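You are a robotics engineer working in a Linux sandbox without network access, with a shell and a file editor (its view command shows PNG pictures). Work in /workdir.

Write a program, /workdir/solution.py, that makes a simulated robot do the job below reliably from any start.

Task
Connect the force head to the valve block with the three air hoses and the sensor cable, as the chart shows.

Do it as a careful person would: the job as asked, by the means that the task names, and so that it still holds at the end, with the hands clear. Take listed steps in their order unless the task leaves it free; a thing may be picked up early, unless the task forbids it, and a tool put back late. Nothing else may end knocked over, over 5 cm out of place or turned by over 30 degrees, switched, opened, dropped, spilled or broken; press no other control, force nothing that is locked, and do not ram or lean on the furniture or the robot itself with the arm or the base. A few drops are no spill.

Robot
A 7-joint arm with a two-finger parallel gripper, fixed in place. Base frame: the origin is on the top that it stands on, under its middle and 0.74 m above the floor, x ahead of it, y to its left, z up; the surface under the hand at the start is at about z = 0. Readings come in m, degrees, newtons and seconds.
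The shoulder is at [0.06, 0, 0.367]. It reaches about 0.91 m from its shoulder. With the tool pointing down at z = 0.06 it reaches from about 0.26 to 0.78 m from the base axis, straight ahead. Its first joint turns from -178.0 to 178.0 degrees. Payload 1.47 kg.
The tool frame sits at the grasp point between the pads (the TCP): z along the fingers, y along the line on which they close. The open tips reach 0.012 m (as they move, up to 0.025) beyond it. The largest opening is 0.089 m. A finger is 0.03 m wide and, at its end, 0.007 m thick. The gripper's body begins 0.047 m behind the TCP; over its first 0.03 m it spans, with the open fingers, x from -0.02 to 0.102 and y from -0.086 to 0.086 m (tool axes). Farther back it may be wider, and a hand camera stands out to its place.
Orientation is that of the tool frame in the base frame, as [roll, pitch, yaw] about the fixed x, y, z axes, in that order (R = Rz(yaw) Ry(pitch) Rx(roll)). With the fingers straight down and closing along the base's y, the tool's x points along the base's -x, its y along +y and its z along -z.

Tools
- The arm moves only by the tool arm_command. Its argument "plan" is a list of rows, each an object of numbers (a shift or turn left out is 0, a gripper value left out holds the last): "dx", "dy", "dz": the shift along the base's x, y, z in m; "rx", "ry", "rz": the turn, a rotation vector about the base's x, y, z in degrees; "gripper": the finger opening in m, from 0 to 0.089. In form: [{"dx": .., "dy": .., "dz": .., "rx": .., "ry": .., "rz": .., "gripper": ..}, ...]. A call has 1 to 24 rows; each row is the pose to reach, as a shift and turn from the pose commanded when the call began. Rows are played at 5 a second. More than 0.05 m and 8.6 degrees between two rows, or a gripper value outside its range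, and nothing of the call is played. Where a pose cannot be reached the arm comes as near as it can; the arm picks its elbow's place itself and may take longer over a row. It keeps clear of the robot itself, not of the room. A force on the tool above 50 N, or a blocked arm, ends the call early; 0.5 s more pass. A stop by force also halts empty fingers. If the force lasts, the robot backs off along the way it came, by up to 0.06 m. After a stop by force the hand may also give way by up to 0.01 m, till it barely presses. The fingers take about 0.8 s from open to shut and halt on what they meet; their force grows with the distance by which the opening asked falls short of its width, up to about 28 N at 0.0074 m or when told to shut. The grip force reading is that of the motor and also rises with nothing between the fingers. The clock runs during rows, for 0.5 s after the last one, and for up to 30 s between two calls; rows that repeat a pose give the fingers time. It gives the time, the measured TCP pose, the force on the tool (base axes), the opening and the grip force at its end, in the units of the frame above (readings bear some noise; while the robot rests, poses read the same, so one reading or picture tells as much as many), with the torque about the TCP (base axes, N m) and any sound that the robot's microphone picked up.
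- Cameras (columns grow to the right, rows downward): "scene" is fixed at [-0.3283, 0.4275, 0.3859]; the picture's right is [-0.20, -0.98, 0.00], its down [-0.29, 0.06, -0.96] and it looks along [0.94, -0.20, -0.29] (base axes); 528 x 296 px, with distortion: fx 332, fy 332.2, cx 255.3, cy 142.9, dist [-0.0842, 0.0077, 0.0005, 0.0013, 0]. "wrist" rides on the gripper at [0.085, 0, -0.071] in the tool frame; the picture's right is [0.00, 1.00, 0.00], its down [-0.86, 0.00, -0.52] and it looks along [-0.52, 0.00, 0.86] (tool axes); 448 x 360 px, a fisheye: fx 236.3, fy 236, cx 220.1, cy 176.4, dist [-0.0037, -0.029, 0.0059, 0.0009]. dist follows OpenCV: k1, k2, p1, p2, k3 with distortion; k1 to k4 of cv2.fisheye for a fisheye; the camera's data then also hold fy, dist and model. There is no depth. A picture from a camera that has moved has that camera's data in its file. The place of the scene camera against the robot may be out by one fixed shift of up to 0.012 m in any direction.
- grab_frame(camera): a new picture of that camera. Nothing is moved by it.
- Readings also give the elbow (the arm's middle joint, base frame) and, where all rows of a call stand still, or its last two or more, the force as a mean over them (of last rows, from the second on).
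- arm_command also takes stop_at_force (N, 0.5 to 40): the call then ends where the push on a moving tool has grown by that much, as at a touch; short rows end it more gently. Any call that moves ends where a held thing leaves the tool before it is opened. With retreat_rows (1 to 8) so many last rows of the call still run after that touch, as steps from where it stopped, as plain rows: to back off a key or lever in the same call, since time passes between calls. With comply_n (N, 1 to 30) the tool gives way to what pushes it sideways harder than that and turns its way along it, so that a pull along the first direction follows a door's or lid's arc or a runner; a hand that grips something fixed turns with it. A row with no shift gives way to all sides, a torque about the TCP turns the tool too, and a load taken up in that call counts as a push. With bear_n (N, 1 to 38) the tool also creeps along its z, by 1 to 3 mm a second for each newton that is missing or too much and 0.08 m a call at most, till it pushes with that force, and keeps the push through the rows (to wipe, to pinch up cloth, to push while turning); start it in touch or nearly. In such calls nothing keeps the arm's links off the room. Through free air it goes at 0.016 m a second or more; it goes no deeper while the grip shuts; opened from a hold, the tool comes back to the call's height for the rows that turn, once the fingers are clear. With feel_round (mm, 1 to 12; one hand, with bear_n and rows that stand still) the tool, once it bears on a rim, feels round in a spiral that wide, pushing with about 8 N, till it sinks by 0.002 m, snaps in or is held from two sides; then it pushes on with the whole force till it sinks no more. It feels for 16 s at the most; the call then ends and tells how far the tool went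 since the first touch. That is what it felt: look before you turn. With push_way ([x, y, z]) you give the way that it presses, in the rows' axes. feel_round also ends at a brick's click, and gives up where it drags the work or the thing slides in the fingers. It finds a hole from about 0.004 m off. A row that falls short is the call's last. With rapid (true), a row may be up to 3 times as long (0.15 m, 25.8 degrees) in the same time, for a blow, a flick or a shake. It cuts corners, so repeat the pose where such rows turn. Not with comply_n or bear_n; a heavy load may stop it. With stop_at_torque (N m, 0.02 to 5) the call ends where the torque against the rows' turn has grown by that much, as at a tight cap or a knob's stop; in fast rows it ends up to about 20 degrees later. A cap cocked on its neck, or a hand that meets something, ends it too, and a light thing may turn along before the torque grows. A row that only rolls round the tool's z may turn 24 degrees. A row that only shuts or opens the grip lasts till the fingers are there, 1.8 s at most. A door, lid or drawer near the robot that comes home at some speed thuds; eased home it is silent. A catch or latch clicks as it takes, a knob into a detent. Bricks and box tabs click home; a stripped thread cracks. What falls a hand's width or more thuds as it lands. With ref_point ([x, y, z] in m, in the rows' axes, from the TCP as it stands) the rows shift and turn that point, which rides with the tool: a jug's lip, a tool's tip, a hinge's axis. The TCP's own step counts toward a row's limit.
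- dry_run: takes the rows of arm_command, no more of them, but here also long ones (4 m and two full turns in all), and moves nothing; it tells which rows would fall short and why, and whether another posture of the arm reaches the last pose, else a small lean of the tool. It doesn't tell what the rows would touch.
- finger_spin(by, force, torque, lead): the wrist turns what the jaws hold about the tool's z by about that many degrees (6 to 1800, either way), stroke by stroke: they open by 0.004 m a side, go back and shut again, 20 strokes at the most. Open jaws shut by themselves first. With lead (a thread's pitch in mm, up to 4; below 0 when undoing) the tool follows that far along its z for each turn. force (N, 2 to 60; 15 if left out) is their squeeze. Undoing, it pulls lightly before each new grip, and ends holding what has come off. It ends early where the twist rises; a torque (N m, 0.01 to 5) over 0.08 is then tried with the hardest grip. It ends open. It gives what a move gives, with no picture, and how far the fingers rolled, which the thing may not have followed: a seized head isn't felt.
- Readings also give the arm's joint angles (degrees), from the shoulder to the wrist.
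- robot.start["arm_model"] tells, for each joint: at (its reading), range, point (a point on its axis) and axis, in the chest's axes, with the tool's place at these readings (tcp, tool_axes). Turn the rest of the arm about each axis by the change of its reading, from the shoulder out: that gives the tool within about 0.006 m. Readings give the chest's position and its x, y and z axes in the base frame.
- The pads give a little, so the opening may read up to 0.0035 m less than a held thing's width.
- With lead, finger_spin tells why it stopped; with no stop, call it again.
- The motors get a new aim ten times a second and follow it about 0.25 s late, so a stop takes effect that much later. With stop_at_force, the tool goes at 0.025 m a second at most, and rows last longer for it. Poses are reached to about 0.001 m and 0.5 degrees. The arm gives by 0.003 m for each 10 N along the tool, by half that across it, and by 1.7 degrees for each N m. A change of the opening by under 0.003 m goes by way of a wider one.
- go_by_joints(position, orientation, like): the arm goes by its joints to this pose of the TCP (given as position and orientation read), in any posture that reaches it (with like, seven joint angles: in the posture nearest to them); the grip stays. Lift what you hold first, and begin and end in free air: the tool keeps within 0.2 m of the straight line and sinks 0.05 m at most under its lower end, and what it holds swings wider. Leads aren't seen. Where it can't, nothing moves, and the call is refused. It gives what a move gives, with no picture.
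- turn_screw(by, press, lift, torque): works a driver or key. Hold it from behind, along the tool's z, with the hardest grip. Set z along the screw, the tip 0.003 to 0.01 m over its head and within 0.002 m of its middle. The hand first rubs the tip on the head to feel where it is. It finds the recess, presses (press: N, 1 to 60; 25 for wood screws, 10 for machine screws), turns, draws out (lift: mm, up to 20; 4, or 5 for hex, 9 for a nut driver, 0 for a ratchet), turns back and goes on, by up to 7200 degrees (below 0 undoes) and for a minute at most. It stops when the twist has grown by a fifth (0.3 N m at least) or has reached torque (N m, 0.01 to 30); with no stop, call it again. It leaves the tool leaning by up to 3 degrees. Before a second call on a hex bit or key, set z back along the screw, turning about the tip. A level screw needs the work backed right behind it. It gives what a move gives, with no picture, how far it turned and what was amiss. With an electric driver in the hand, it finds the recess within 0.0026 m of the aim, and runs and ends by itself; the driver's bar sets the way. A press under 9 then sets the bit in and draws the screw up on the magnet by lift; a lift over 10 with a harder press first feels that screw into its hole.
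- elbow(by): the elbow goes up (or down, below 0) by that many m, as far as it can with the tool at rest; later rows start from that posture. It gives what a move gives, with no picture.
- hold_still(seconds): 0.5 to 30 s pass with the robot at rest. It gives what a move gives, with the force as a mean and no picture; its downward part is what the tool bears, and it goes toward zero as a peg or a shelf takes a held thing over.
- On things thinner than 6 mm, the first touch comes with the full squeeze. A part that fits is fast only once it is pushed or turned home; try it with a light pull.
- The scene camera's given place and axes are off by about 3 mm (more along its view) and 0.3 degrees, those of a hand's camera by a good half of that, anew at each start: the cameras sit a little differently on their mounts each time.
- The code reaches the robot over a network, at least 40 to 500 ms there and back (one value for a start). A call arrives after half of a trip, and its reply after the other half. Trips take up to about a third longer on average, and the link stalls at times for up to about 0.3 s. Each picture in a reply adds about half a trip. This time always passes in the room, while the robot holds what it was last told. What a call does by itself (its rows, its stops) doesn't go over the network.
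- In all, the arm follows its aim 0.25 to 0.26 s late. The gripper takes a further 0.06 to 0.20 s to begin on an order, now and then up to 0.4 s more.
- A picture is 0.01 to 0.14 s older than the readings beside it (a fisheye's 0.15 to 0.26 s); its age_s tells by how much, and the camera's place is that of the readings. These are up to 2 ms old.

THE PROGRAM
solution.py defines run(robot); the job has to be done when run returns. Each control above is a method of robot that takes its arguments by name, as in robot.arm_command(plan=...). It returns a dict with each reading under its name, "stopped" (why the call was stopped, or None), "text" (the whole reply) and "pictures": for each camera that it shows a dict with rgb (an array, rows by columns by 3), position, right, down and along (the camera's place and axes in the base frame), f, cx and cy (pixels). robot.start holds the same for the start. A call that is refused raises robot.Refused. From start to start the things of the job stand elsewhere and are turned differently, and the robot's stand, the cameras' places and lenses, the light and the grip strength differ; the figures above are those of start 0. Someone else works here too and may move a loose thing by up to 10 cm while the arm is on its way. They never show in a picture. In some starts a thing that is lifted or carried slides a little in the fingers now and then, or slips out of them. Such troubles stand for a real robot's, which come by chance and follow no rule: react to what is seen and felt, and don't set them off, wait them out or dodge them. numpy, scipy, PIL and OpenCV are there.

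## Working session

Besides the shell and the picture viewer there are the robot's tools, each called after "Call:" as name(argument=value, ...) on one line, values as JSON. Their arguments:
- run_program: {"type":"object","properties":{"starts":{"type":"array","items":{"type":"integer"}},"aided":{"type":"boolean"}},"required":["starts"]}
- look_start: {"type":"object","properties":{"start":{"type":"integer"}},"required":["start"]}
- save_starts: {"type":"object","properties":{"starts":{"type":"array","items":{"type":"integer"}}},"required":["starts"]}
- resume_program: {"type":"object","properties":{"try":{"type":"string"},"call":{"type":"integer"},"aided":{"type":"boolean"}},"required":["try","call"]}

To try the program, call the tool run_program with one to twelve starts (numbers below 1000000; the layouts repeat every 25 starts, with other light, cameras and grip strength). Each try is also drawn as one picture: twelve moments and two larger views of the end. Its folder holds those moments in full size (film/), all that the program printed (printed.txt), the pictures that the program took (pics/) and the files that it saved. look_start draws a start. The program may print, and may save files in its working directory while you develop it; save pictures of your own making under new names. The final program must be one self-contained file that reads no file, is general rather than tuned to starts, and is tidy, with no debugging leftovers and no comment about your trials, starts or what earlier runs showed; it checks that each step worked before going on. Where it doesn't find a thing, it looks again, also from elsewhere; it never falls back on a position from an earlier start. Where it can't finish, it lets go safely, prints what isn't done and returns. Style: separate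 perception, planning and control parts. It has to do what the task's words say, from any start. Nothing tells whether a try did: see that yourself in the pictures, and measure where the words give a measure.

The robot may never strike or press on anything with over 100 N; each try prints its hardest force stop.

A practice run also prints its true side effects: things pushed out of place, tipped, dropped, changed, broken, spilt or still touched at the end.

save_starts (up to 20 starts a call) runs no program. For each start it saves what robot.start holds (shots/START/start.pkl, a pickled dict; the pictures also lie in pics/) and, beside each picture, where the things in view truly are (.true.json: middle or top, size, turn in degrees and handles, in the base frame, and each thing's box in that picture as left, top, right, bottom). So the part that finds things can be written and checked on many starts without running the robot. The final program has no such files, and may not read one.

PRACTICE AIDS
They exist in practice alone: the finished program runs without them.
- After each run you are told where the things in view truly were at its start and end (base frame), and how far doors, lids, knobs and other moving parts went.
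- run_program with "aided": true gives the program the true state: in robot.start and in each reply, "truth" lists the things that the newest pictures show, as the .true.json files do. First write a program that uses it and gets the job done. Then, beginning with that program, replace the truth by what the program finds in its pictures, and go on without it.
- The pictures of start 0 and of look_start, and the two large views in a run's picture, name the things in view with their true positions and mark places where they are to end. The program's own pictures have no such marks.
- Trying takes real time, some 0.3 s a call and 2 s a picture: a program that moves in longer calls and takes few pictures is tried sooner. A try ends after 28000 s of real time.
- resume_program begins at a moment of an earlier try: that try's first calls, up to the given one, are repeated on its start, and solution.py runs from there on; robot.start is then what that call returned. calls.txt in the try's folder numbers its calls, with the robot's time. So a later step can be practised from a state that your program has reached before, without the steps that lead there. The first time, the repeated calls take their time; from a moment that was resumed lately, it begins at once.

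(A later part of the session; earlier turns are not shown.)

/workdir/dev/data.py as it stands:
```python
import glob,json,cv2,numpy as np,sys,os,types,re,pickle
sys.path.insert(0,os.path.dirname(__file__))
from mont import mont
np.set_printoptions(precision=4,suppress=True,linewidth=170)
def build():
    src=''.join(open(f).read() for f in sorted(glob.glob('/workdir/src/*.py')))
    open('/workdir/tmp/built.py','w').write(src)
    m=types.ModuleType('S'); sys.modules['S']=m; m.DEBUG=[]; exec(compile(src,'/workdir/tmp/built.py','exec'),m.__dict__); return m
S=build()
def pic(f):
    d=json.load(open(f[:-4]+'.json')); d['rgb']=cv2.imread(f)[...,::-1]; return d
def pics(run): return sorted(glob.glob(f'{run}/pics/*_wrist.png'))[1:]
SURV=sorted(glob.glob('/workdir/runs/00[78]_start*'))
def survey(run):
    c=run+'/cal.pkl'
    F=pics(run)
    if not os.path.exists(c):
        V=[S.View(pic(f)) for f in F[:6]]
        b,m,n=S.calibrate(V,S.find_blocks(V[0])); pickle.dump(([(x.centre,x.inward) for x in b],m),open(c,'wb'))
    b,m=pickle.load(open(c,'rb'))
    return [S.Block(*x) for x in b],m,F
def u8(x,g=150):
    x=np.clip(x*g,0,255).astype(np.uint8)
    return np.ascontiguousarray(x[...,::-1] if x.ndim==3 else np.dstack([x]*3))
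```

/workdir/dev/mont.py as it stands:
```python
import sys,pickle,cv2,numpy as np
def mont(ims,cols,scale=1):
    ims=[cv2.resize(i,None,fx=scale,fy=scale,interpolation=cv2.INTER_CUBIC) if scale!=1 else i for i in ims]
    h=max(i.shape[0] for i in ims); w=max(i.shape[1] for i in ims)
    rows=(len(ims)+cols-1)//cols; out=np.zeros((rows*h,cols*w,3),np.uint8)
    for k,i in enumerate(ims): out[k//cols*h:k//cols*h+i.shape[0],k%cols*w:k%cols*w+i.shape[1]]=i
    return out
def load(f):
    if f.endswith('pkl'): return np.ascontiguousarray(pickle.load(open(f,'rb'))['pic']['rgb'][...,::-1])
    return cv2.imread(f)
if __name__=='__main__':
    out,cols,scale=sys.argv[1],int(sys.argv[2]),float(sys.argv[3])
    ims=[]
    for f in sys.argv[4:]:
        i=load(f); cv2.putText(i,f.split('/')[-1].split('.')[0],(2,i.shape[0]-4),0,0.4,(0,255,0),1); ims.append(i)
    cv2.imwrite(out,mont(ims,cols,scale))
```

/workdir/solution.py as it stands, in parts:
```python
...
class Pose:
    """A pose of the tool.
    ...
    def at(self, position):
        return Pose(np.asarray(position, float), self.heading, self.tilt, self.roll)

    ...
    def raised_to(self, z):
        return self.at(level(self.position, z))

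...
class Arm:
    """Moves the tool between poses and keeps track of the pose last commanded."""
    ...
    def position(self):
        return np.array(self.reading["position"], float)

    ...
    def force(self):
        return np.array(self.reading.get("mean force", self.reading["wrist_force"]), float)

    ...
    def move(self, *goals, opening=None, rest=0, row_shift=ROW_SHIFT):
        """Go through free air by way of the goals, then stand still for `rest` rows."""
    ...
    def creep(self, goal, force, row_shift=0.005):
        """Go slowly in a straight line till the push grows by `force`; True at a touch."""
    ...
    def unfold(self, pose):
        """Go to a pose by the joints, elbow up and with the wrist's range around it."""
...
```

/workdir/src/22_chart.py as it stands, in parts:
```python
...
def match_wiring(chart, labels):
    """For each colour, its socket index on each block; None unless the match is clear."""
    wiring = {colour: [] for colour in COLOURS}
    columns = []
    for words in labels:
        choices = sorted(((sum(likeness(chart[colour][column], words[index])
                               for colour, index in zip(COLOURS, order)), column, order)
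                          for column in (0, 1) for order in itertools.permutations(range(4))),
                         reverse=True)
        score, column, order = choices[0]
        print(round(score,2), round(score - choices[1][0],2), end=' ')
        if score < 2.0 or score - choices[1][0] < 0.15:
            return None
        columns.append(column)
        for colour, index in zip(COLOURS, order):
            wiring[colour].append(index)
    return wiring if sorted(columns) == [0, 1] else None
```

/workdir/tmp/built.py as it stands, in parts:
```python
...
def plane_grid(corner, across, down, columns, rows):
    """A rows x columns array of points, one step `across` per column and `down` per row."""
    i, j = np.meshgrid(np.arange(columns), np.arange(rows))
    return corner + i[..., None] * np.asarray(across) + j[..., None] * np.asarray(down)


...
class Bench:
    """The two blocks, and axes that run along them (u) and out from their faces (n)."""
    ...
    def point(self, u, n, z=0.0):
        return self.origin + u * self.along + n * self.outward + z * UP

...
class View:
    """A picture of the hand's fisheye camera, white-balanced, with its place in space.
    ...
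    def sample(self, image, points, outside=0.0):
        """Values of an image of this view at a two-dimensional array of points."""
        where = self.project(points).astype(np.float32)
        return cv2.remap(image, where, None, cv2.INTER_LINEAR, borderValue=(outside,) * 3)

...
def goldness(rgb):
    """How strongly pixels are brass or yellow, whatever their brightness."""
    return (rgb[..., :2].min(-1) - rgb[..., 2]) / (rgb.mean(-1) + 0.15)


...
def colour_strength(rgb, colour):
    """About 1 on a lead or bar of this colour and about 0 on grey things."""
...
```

View /workdir/tmp/ov.png

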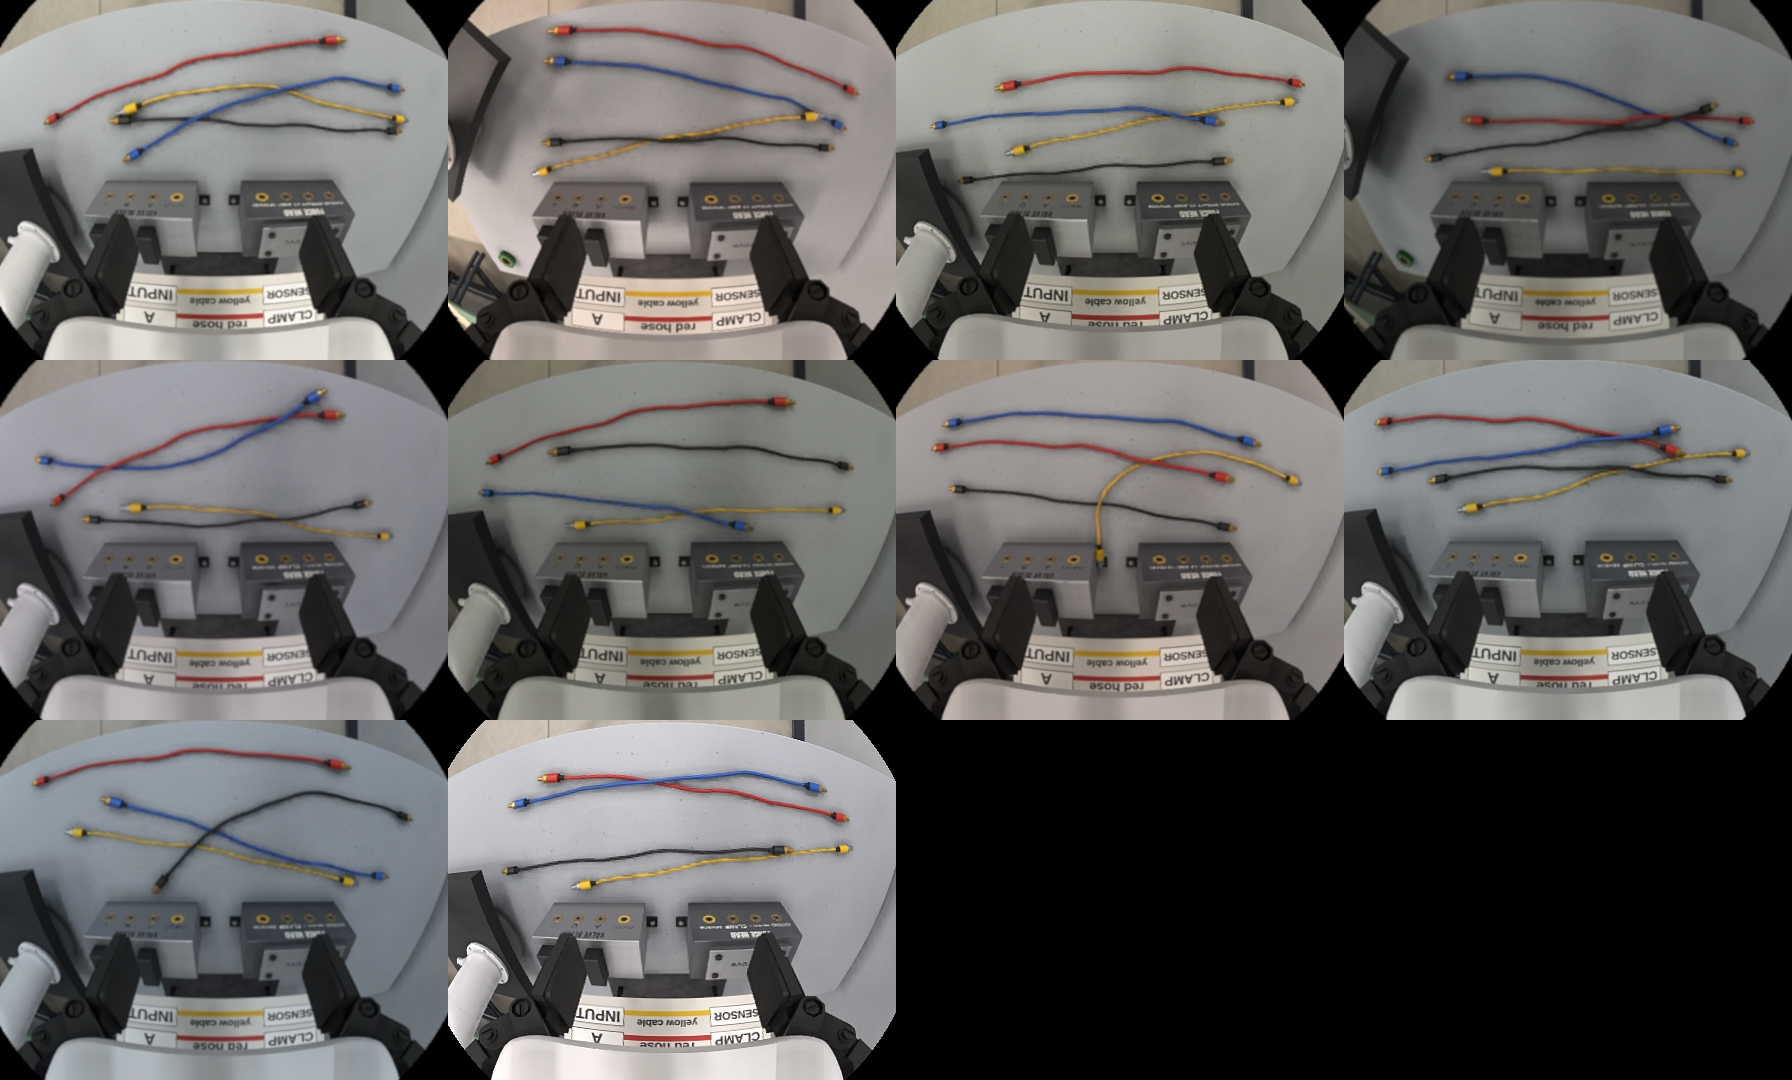

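View /workdir/start0/pics/000_scene.png

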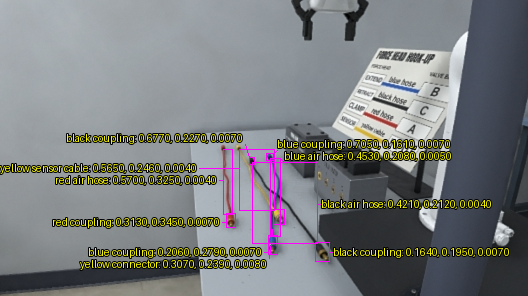

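```bash
cd /workdir && ls runs/004_start0 runs/005_start0 runs/006_start0 && python dev/mont.py tmp/m.png 4 1 runs/006_start0/*.pkl
```

```text
runs/004_start0:
calls.txt
film
film.png
pics
printed.txt
solution.py
v0.pkl
v1.pkl
v10.pkl
v11.pkl
v12.pkl
v2.pkl
v3.pkl
v4.pkl
v5.pkl
v6.pkl
v7.pkl
v8.pkl
v9.pkl

runs/005_start0:
calls.txt
film
film.png
pics
printed.txt
r0.pkl
r1.pkl
r10.pkl
r11.pkl
r11s.pkl
r2.pkl
r3.pkl
r4.pkl
r5.pkl
r5s.pkl
r6.pkl
r7.pkl
r8.pkl
r9.pkl
ri16.pkl
ri20.pkl
ri24.pkl
ri28.pkl
ri32.pkl
ri36.pkl
ri40.pkl
solution.py
y0.pkl
y1.pkl
y10.pkl
y11.pkl
y11s.pkl
y2.pkl
y3.pkl
y4.pkl
y5.pkl
y5s.pkl
y6.pkl
y7.pkl
y8.pkl
y9.pkl
yi16.pkl
yi20.pkl
yi24.pkl
yi28.pkl
yi32.pkl
yi36.pkl
yi40.pkl

runs/006_start0:
b0.pkl
b1.pkl
b10.pkl
b2.pkl
b3.pkl
b4.pkl
b5.pkl
b6.pkl
b7.pkl
b9.pkl
c0.pkl
c1.pkl
c2.pkl
c3.pkl
c4.pkl
c5.pkl
c6.pkl
c7.pkl
c8.pkl
calls.txt
end.pkl
film
film.png
pics
printed.txt
r0.pkl
r1.pkl
r10.pkl
r2.pkl
r3.pkl
r4.pkl
r5.pkl
r6.pkl
r7.pkl
r8.pkl
r9.pkl
solution.py
y0.pkl
y1.pkl
y10.pkl
y2.pkl
y3.pkl
y4.pkl
y5.pkl
y6.pkl
y7.pkl
y9.pkl
```

View /workdir/tmp/m.png

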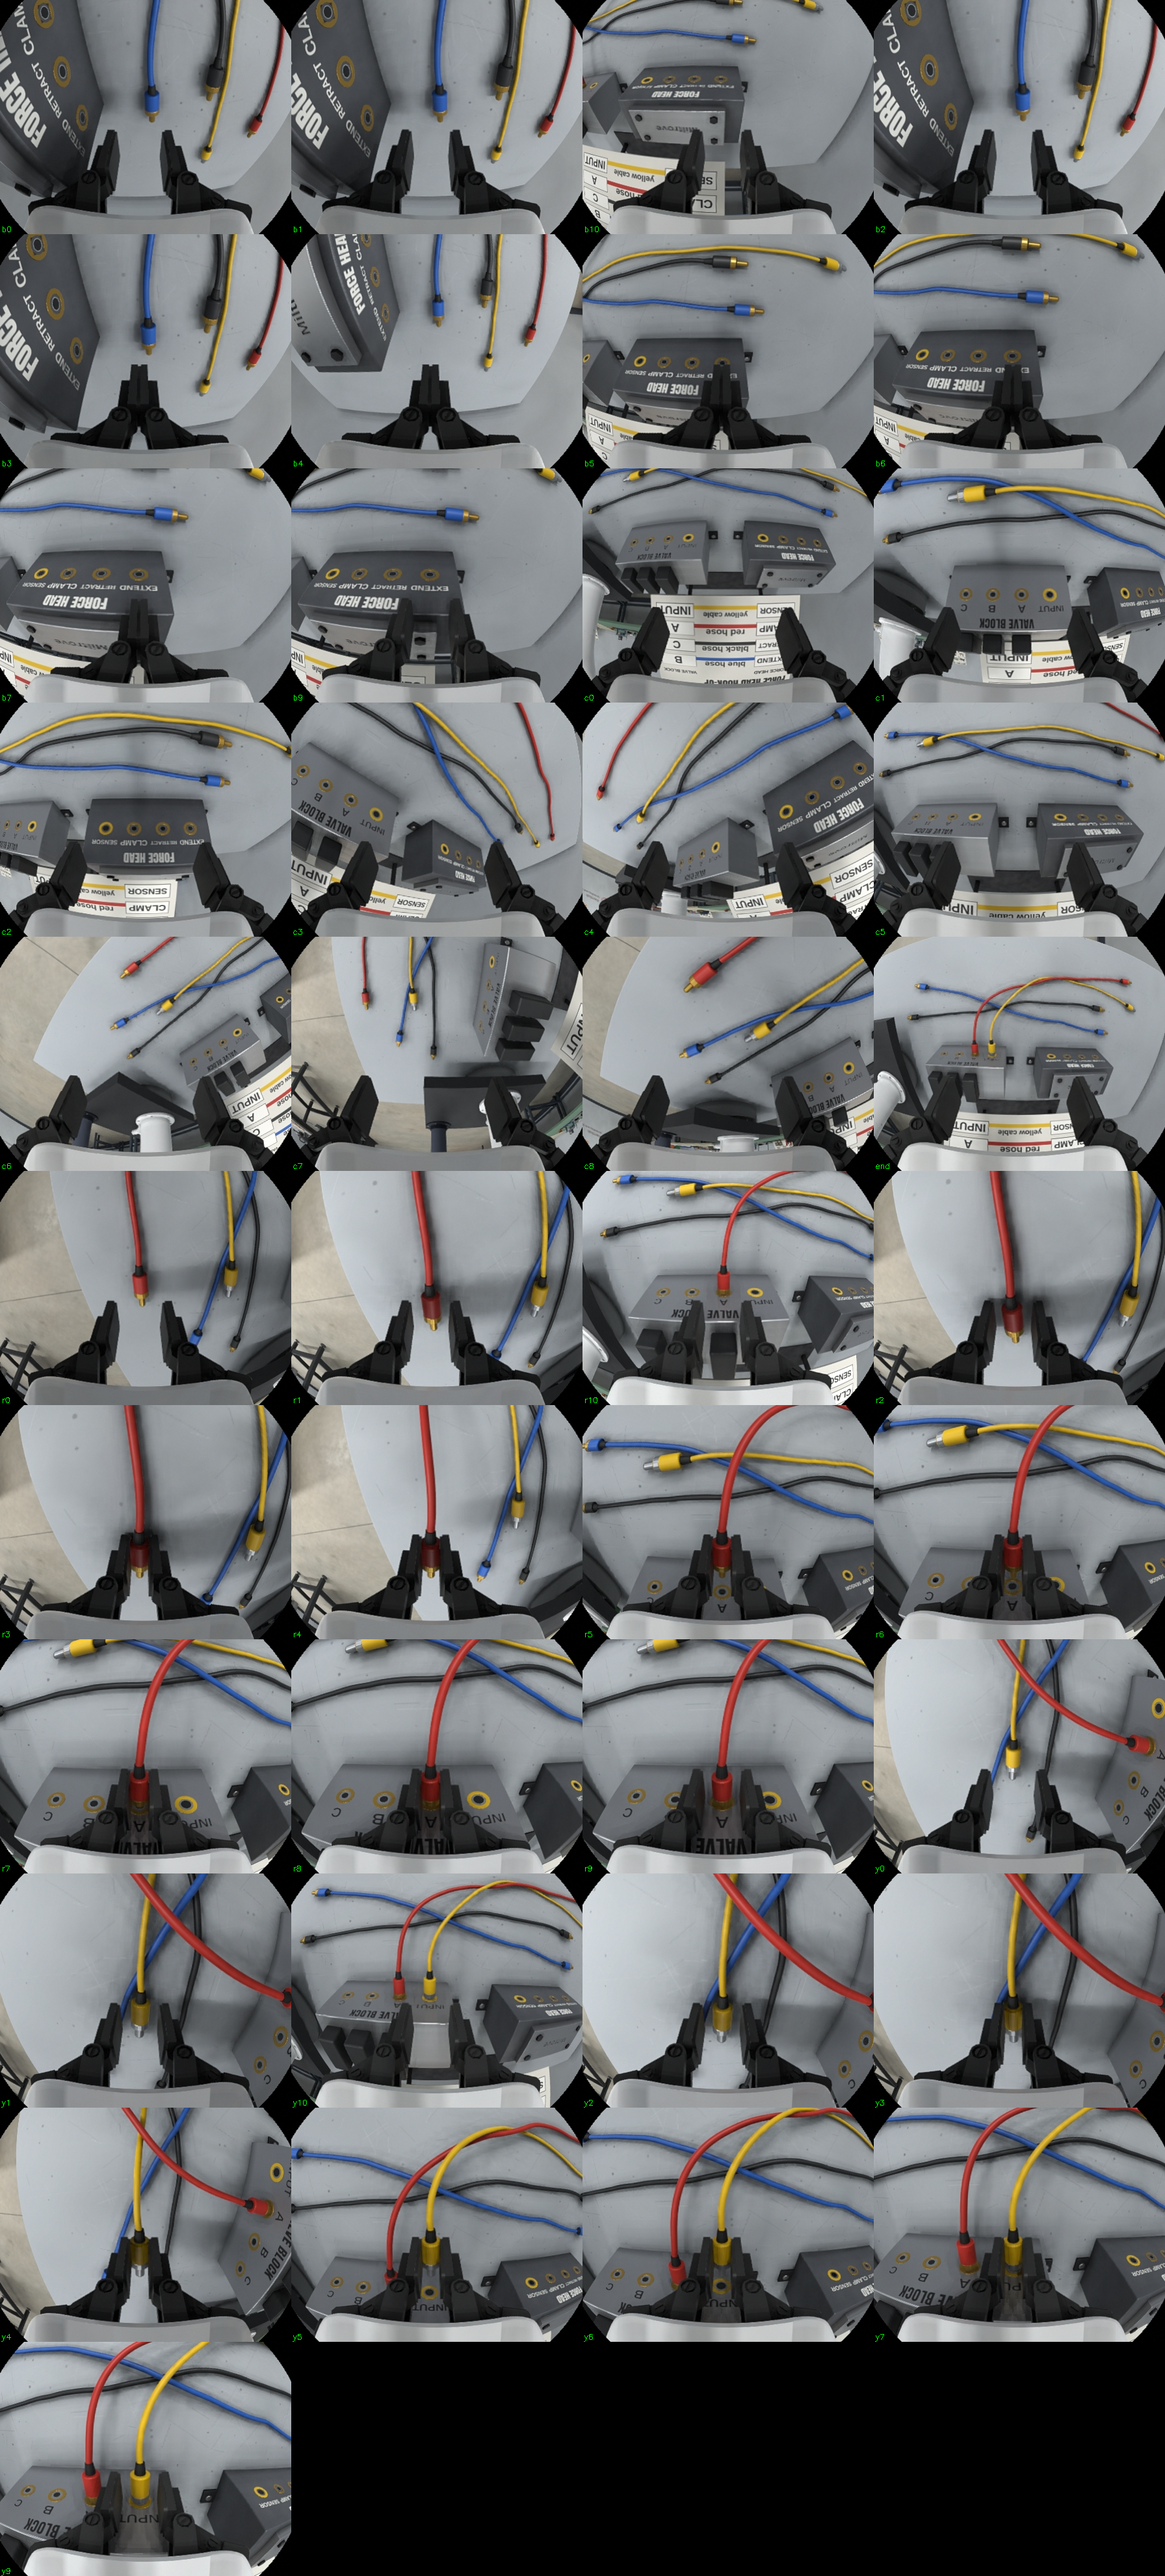

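```bash
cd /workdir && python - <<'E'
import sys; sys.path.insert(0,'dev')
from mont import *
L=lambda n:load('runs/'+n+'.pkl')
ims=[L('006_start0/r4')[170:290,165:265],L('006_start0/r5')[170:290,165:265],L('006_start0/y4')[170:290,165:265],L('006_start0/y5')[170:290,165:265],
L('006_start0/b0')[70:190,280:380],L('006_start0/b3')[100:220,180:280],L('006_start0/r6')[10:130,50:150],L('006_start0/r10')[100:220,165:265]]
cv2.imwrite('tmp/m.png',mont(ims,4,4))
E
```

```text
(no output)
```

View /workdir/tmp/m.png

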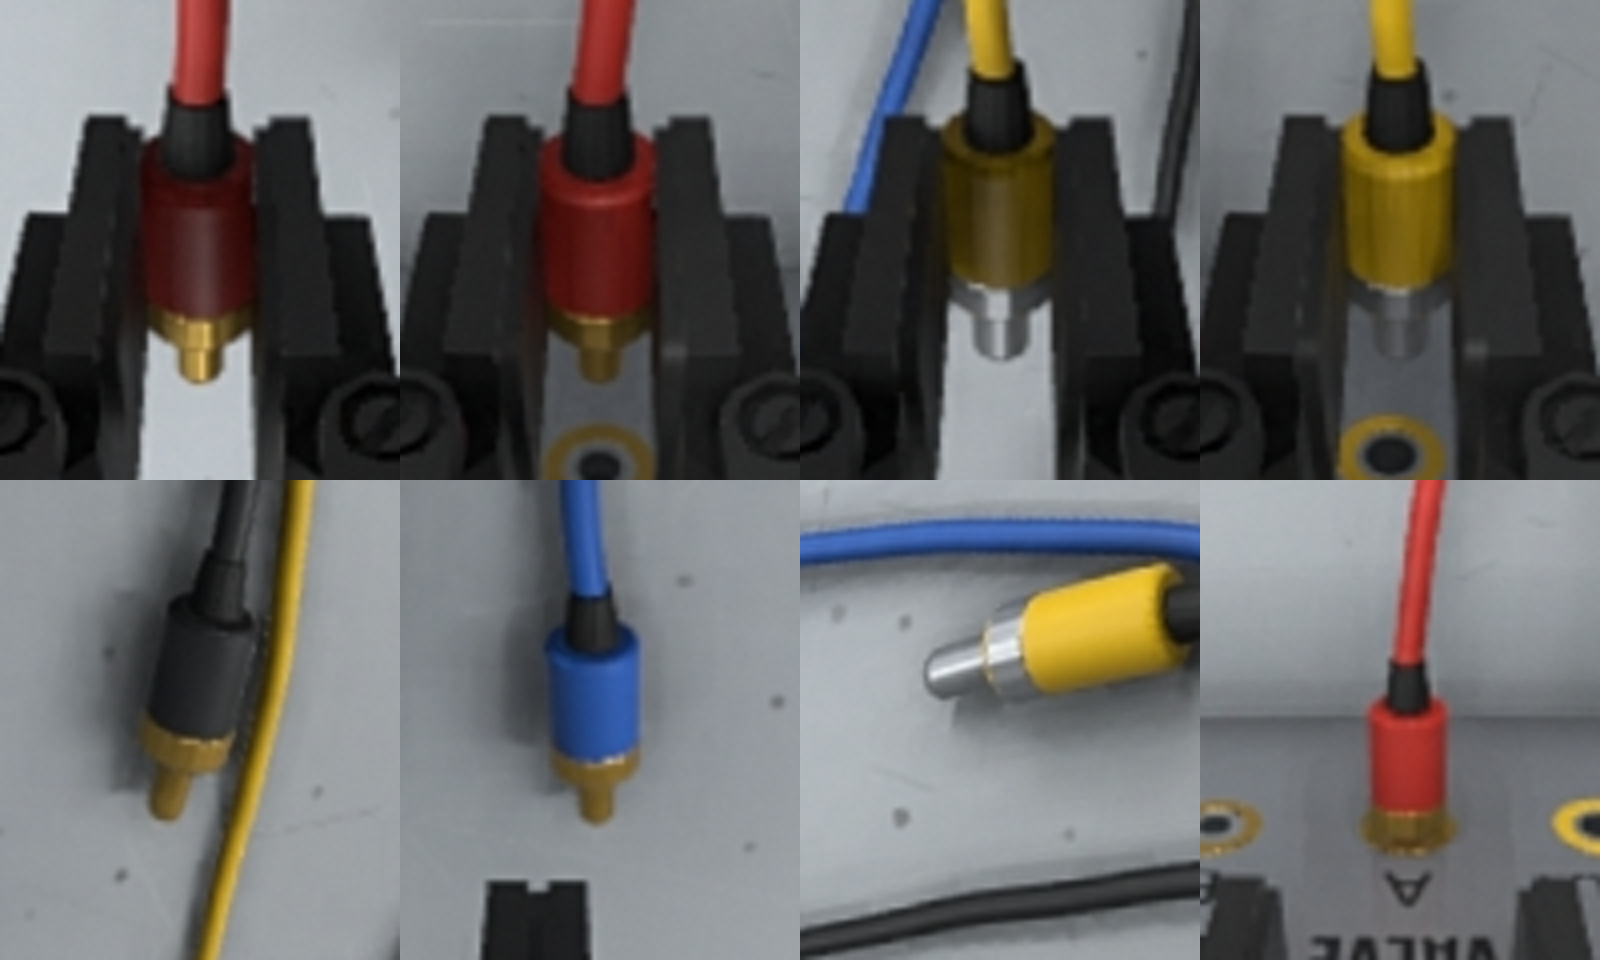

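```bash
cd /workdir && sed -i '/DEBUG.append/d; /print(round(score,2)/d; s/if score < 2.0 or/if score < 1.2 or/' src/22_chart.py && cat > dev/exp_main.py <<'E'

def run(robot):
    arm = Arm(robot)
    park = np.array([0.38, 0.28, 0.42])
    arm.move(arm.pose.raised_to(0.43), arm.pose.at(park))
    arm.unfold(Pose(park, -75))
    P=lambda x,y,z,h,t=0,r=0: Pose(np.array([x,y,z],float),h,t,r)
    # yellow near plug
    c=np.array([0.307,0.239,0.027]); h=-176+90
    tr=[t for t in robot.start['truth'] if t['name']=='yellow connector'] if isinstance(robot.start['truth'],list) else None
    print(tr)
    # envelope
    arm.move(P(0.60,0.22,0.2,0),opening=0.024)
    def probe(name,x,z,h,w,y0=0.2,t=0,r=0):
        arm.move(P(x,y0,max(z,arm.pose.position[2]),h,t,r),P(x,y0,z,h,t,r),opening=w,rest=2)
        hit=arm.creep(P(x,0.10,z,h,t,r),5)
        print(name,'x',x,'z',z,'h',h,'w',w,'hit',hit,'n=%.4f'%(arm.position[1]-0.105),arm.force.round(1))
        arm.move(P(x,y0,z,h,t,r))
    for z in (0.125,0.11,0.095,0.08,0.065,0.05,0.04):
        probe('side',0.62,z,0,0.024,0.18)
    probe('side',0.62,0.04,0,0.0,0.18)
    probe('side',0.62,0.08,0,0.0,0.18)
    probe('side',0.62,0.04,0,0.04,0.19)
    probe('front',0.62,0.04,-90,0.024,0.18)
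    probe('front',0.62,0.074,-90,0.024,0.18)
    probe('diag',0.62,0.04,-45,0.024,0.19)
    probe('bracket',0.745,0.04,0,0.024,0.18)
    probe('gap',0.475,0.04,0,0.024,0.18)
    arm.move(P(0.5,0.22,0.2,-90))
E
cat src/*.py dev/exp_main.py > solution.py
```

```text
(no output)
```

Call:
run_program(starts=[0], aided=true)

```text
start 0: the program ran to its end; ended at 92 s after 49 calls; force stops 0; side effects: none; picture: runs/009_start0/film.png
truly, at the start (base frame, m): red air hose middle [0.57, 0.325, 0.004]; red coupling middle [0.828, 0.304, 0.007], turned 82.0 degrees; red coupling middle [0.313, 0.345, 0.007], turned 81.0 degrees; blue air hose middle [0.453, 0.208, 0.005]; blue coupling middle [0.705, 0.161, 0.007], turned 84.0 degrees; blue coupling middle [0.206, 0.279, 0.007], turned 75.0 degrees; yellow sensor cable middle [0.565, 0.246, 0.004]; yellow connector middle [0.823, 0.248, 0.007], turned 88.0 degrees; yellow connector middle [0.307, 0.239, 0.008], turned -176.0 degrees; black air hose middle [0.421, 0.212, 0.004]; black coupling middle [0.677, 0.227, 0.007], turned 84.0 degrees; black coupling middle [0.164, 0.195, 0.007], turned 84.0 degrees
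truly, at the end (base frame, m): red air hose middle [0.57, 0.325, 0.004]; red coupling middle [0.828, 0.304, 0.007], turned 82.0 degrees; red coupling middle [0.313, 0.345, 0.007], turned 81.0 degrees; blue air hose middle [0.454, 0.21, 0.005]; blue coupling middle [0.706, 0.16, 0.007], turned 65.0 degrees; blue coupling middle [0.206, 0.279, 0.007], turned 72.0 degrees; yellow sensor cable middle [0.565, 0.245, 0.004]; yellow connector middle [0.823, 0.248, 0.007], turned 88.0 degrees; yellow connector middle [0.307, 0.238, 0.008], turned -177.0 degrees; black air hose middle [0.421, 0.212, 0.004]; black coupling middle [0.677, 0.227, 0.007], turned 85.0 degrees; black coupling middle [0.164, 0.195, 0.007], turned 82.0 degrees
[{'name': 'yellow connector', 'centre': [0.823, 0.248, 0.007], 'size': [0.015, 0.015, 0.052], 'yaw': 88.0, 'tilt': 90, 'foot_top_z': [0.0, 0.015]}, {'name': 'yellow connector', 'centre': [0.307, 0.239, 0.008], 'size': [0.015, 0.015, 0.052], 'yaw': -176.0, 'tilt': 86, 'foot_top_z': [-0.001, 0.017]}]
side x 0.62 z 0.125 h 0 w 0.024 hit True n=0.0226 [ 1.4  2.  -0.4]
side x 0.62 z 0.11 h 0 w 0.024 hit True n=0.0263 [-0.7  0.8 -0.8]
side x 0.62 z 0.095 h 0 w 0.024 hit True n=0.0271 [-0.9  0.3  0.1]
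side x 0.62 z 0.08 h 0 w 0.024 hit True n=0.0514 [-0.1  0.1  0.2]
side x 0.62 z 0.065 h 0 w 0.024 hit True n=0.0633 [-0.2  2.  -0.4]
side x 0.62 z 0.05 h 0 w 0.024 hit True n=0.0637 [0.4 2.  0.3]
side x 0.62 z 0.04 h 0 w 0.024 hit True n=0.0637 [-0.3  0.1 -0.2]
side x 0.62 z 0.04 h 0 w 0.0 hit True n=0.0520 [ 0.4  0.5 -0.7]
side x 0.62 z 0.08 h 0 w 0.0 hit True n=0.0420 [-0.4  0.4 -0.7]
side x 0.62 z 0.04 h 0 w 0.04 hit True n=0.0699 [ 0.6  1.9 -0.1]
front x 0.62 z 0.04 h -90 w 0.024 hit True n=0.0236 [-0.7  0.2  0.3]
front x 0.62 z 0.074 h -90 w 0.024 hit True n=0.0163 [0.5 1.1 0.9]
diag x 0.62 z 0.04 h -45 w 0.024 hit True n=0.0490 [-0.6  1.1  0.2]
bracket x 0.745 z 0.04 h 0 w 0.024 hit True n=0.0122 [ 0.7 -0.3 -0.2]
gap x 0.475 z 0.04 h 0 w 0.024 hit True n=0.0121 [-0.2 -0.2 -0.5]
```

```bash
cd /workdir && cat > dev/t_ev.py <<'E'
from data import *
out=[]
for run in [SURV[i] for i in (0,3,5,9)]:
    b,m,F=survey(run); bench=S.Bench(b)
    v=S.View(pic(F[7]),m)
    c=0.002
    grid=S.plane_grid(bench.point(-0.45,0.36,0.0075),c*bench.along,-c*bench.outward,460,220)
    rgb=v.sample(v.rgb,grid)
    out+= [u8(rgb),u8(np.dstack([np.clip(S.colour_strength(rgb,k),0,1) for k in ('red','yellow','blue')]),255),u8(np.clip(S.colour_strength(rgb,'black'),0,1),255),u8(np.clip(S.goldness(rgb),0,1),255)]
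cv2.imwrite('/workdir/tmp/m.png',mont(out,4,1))
E
cd dev && python t_ev.py
```

```text
(no output)
```

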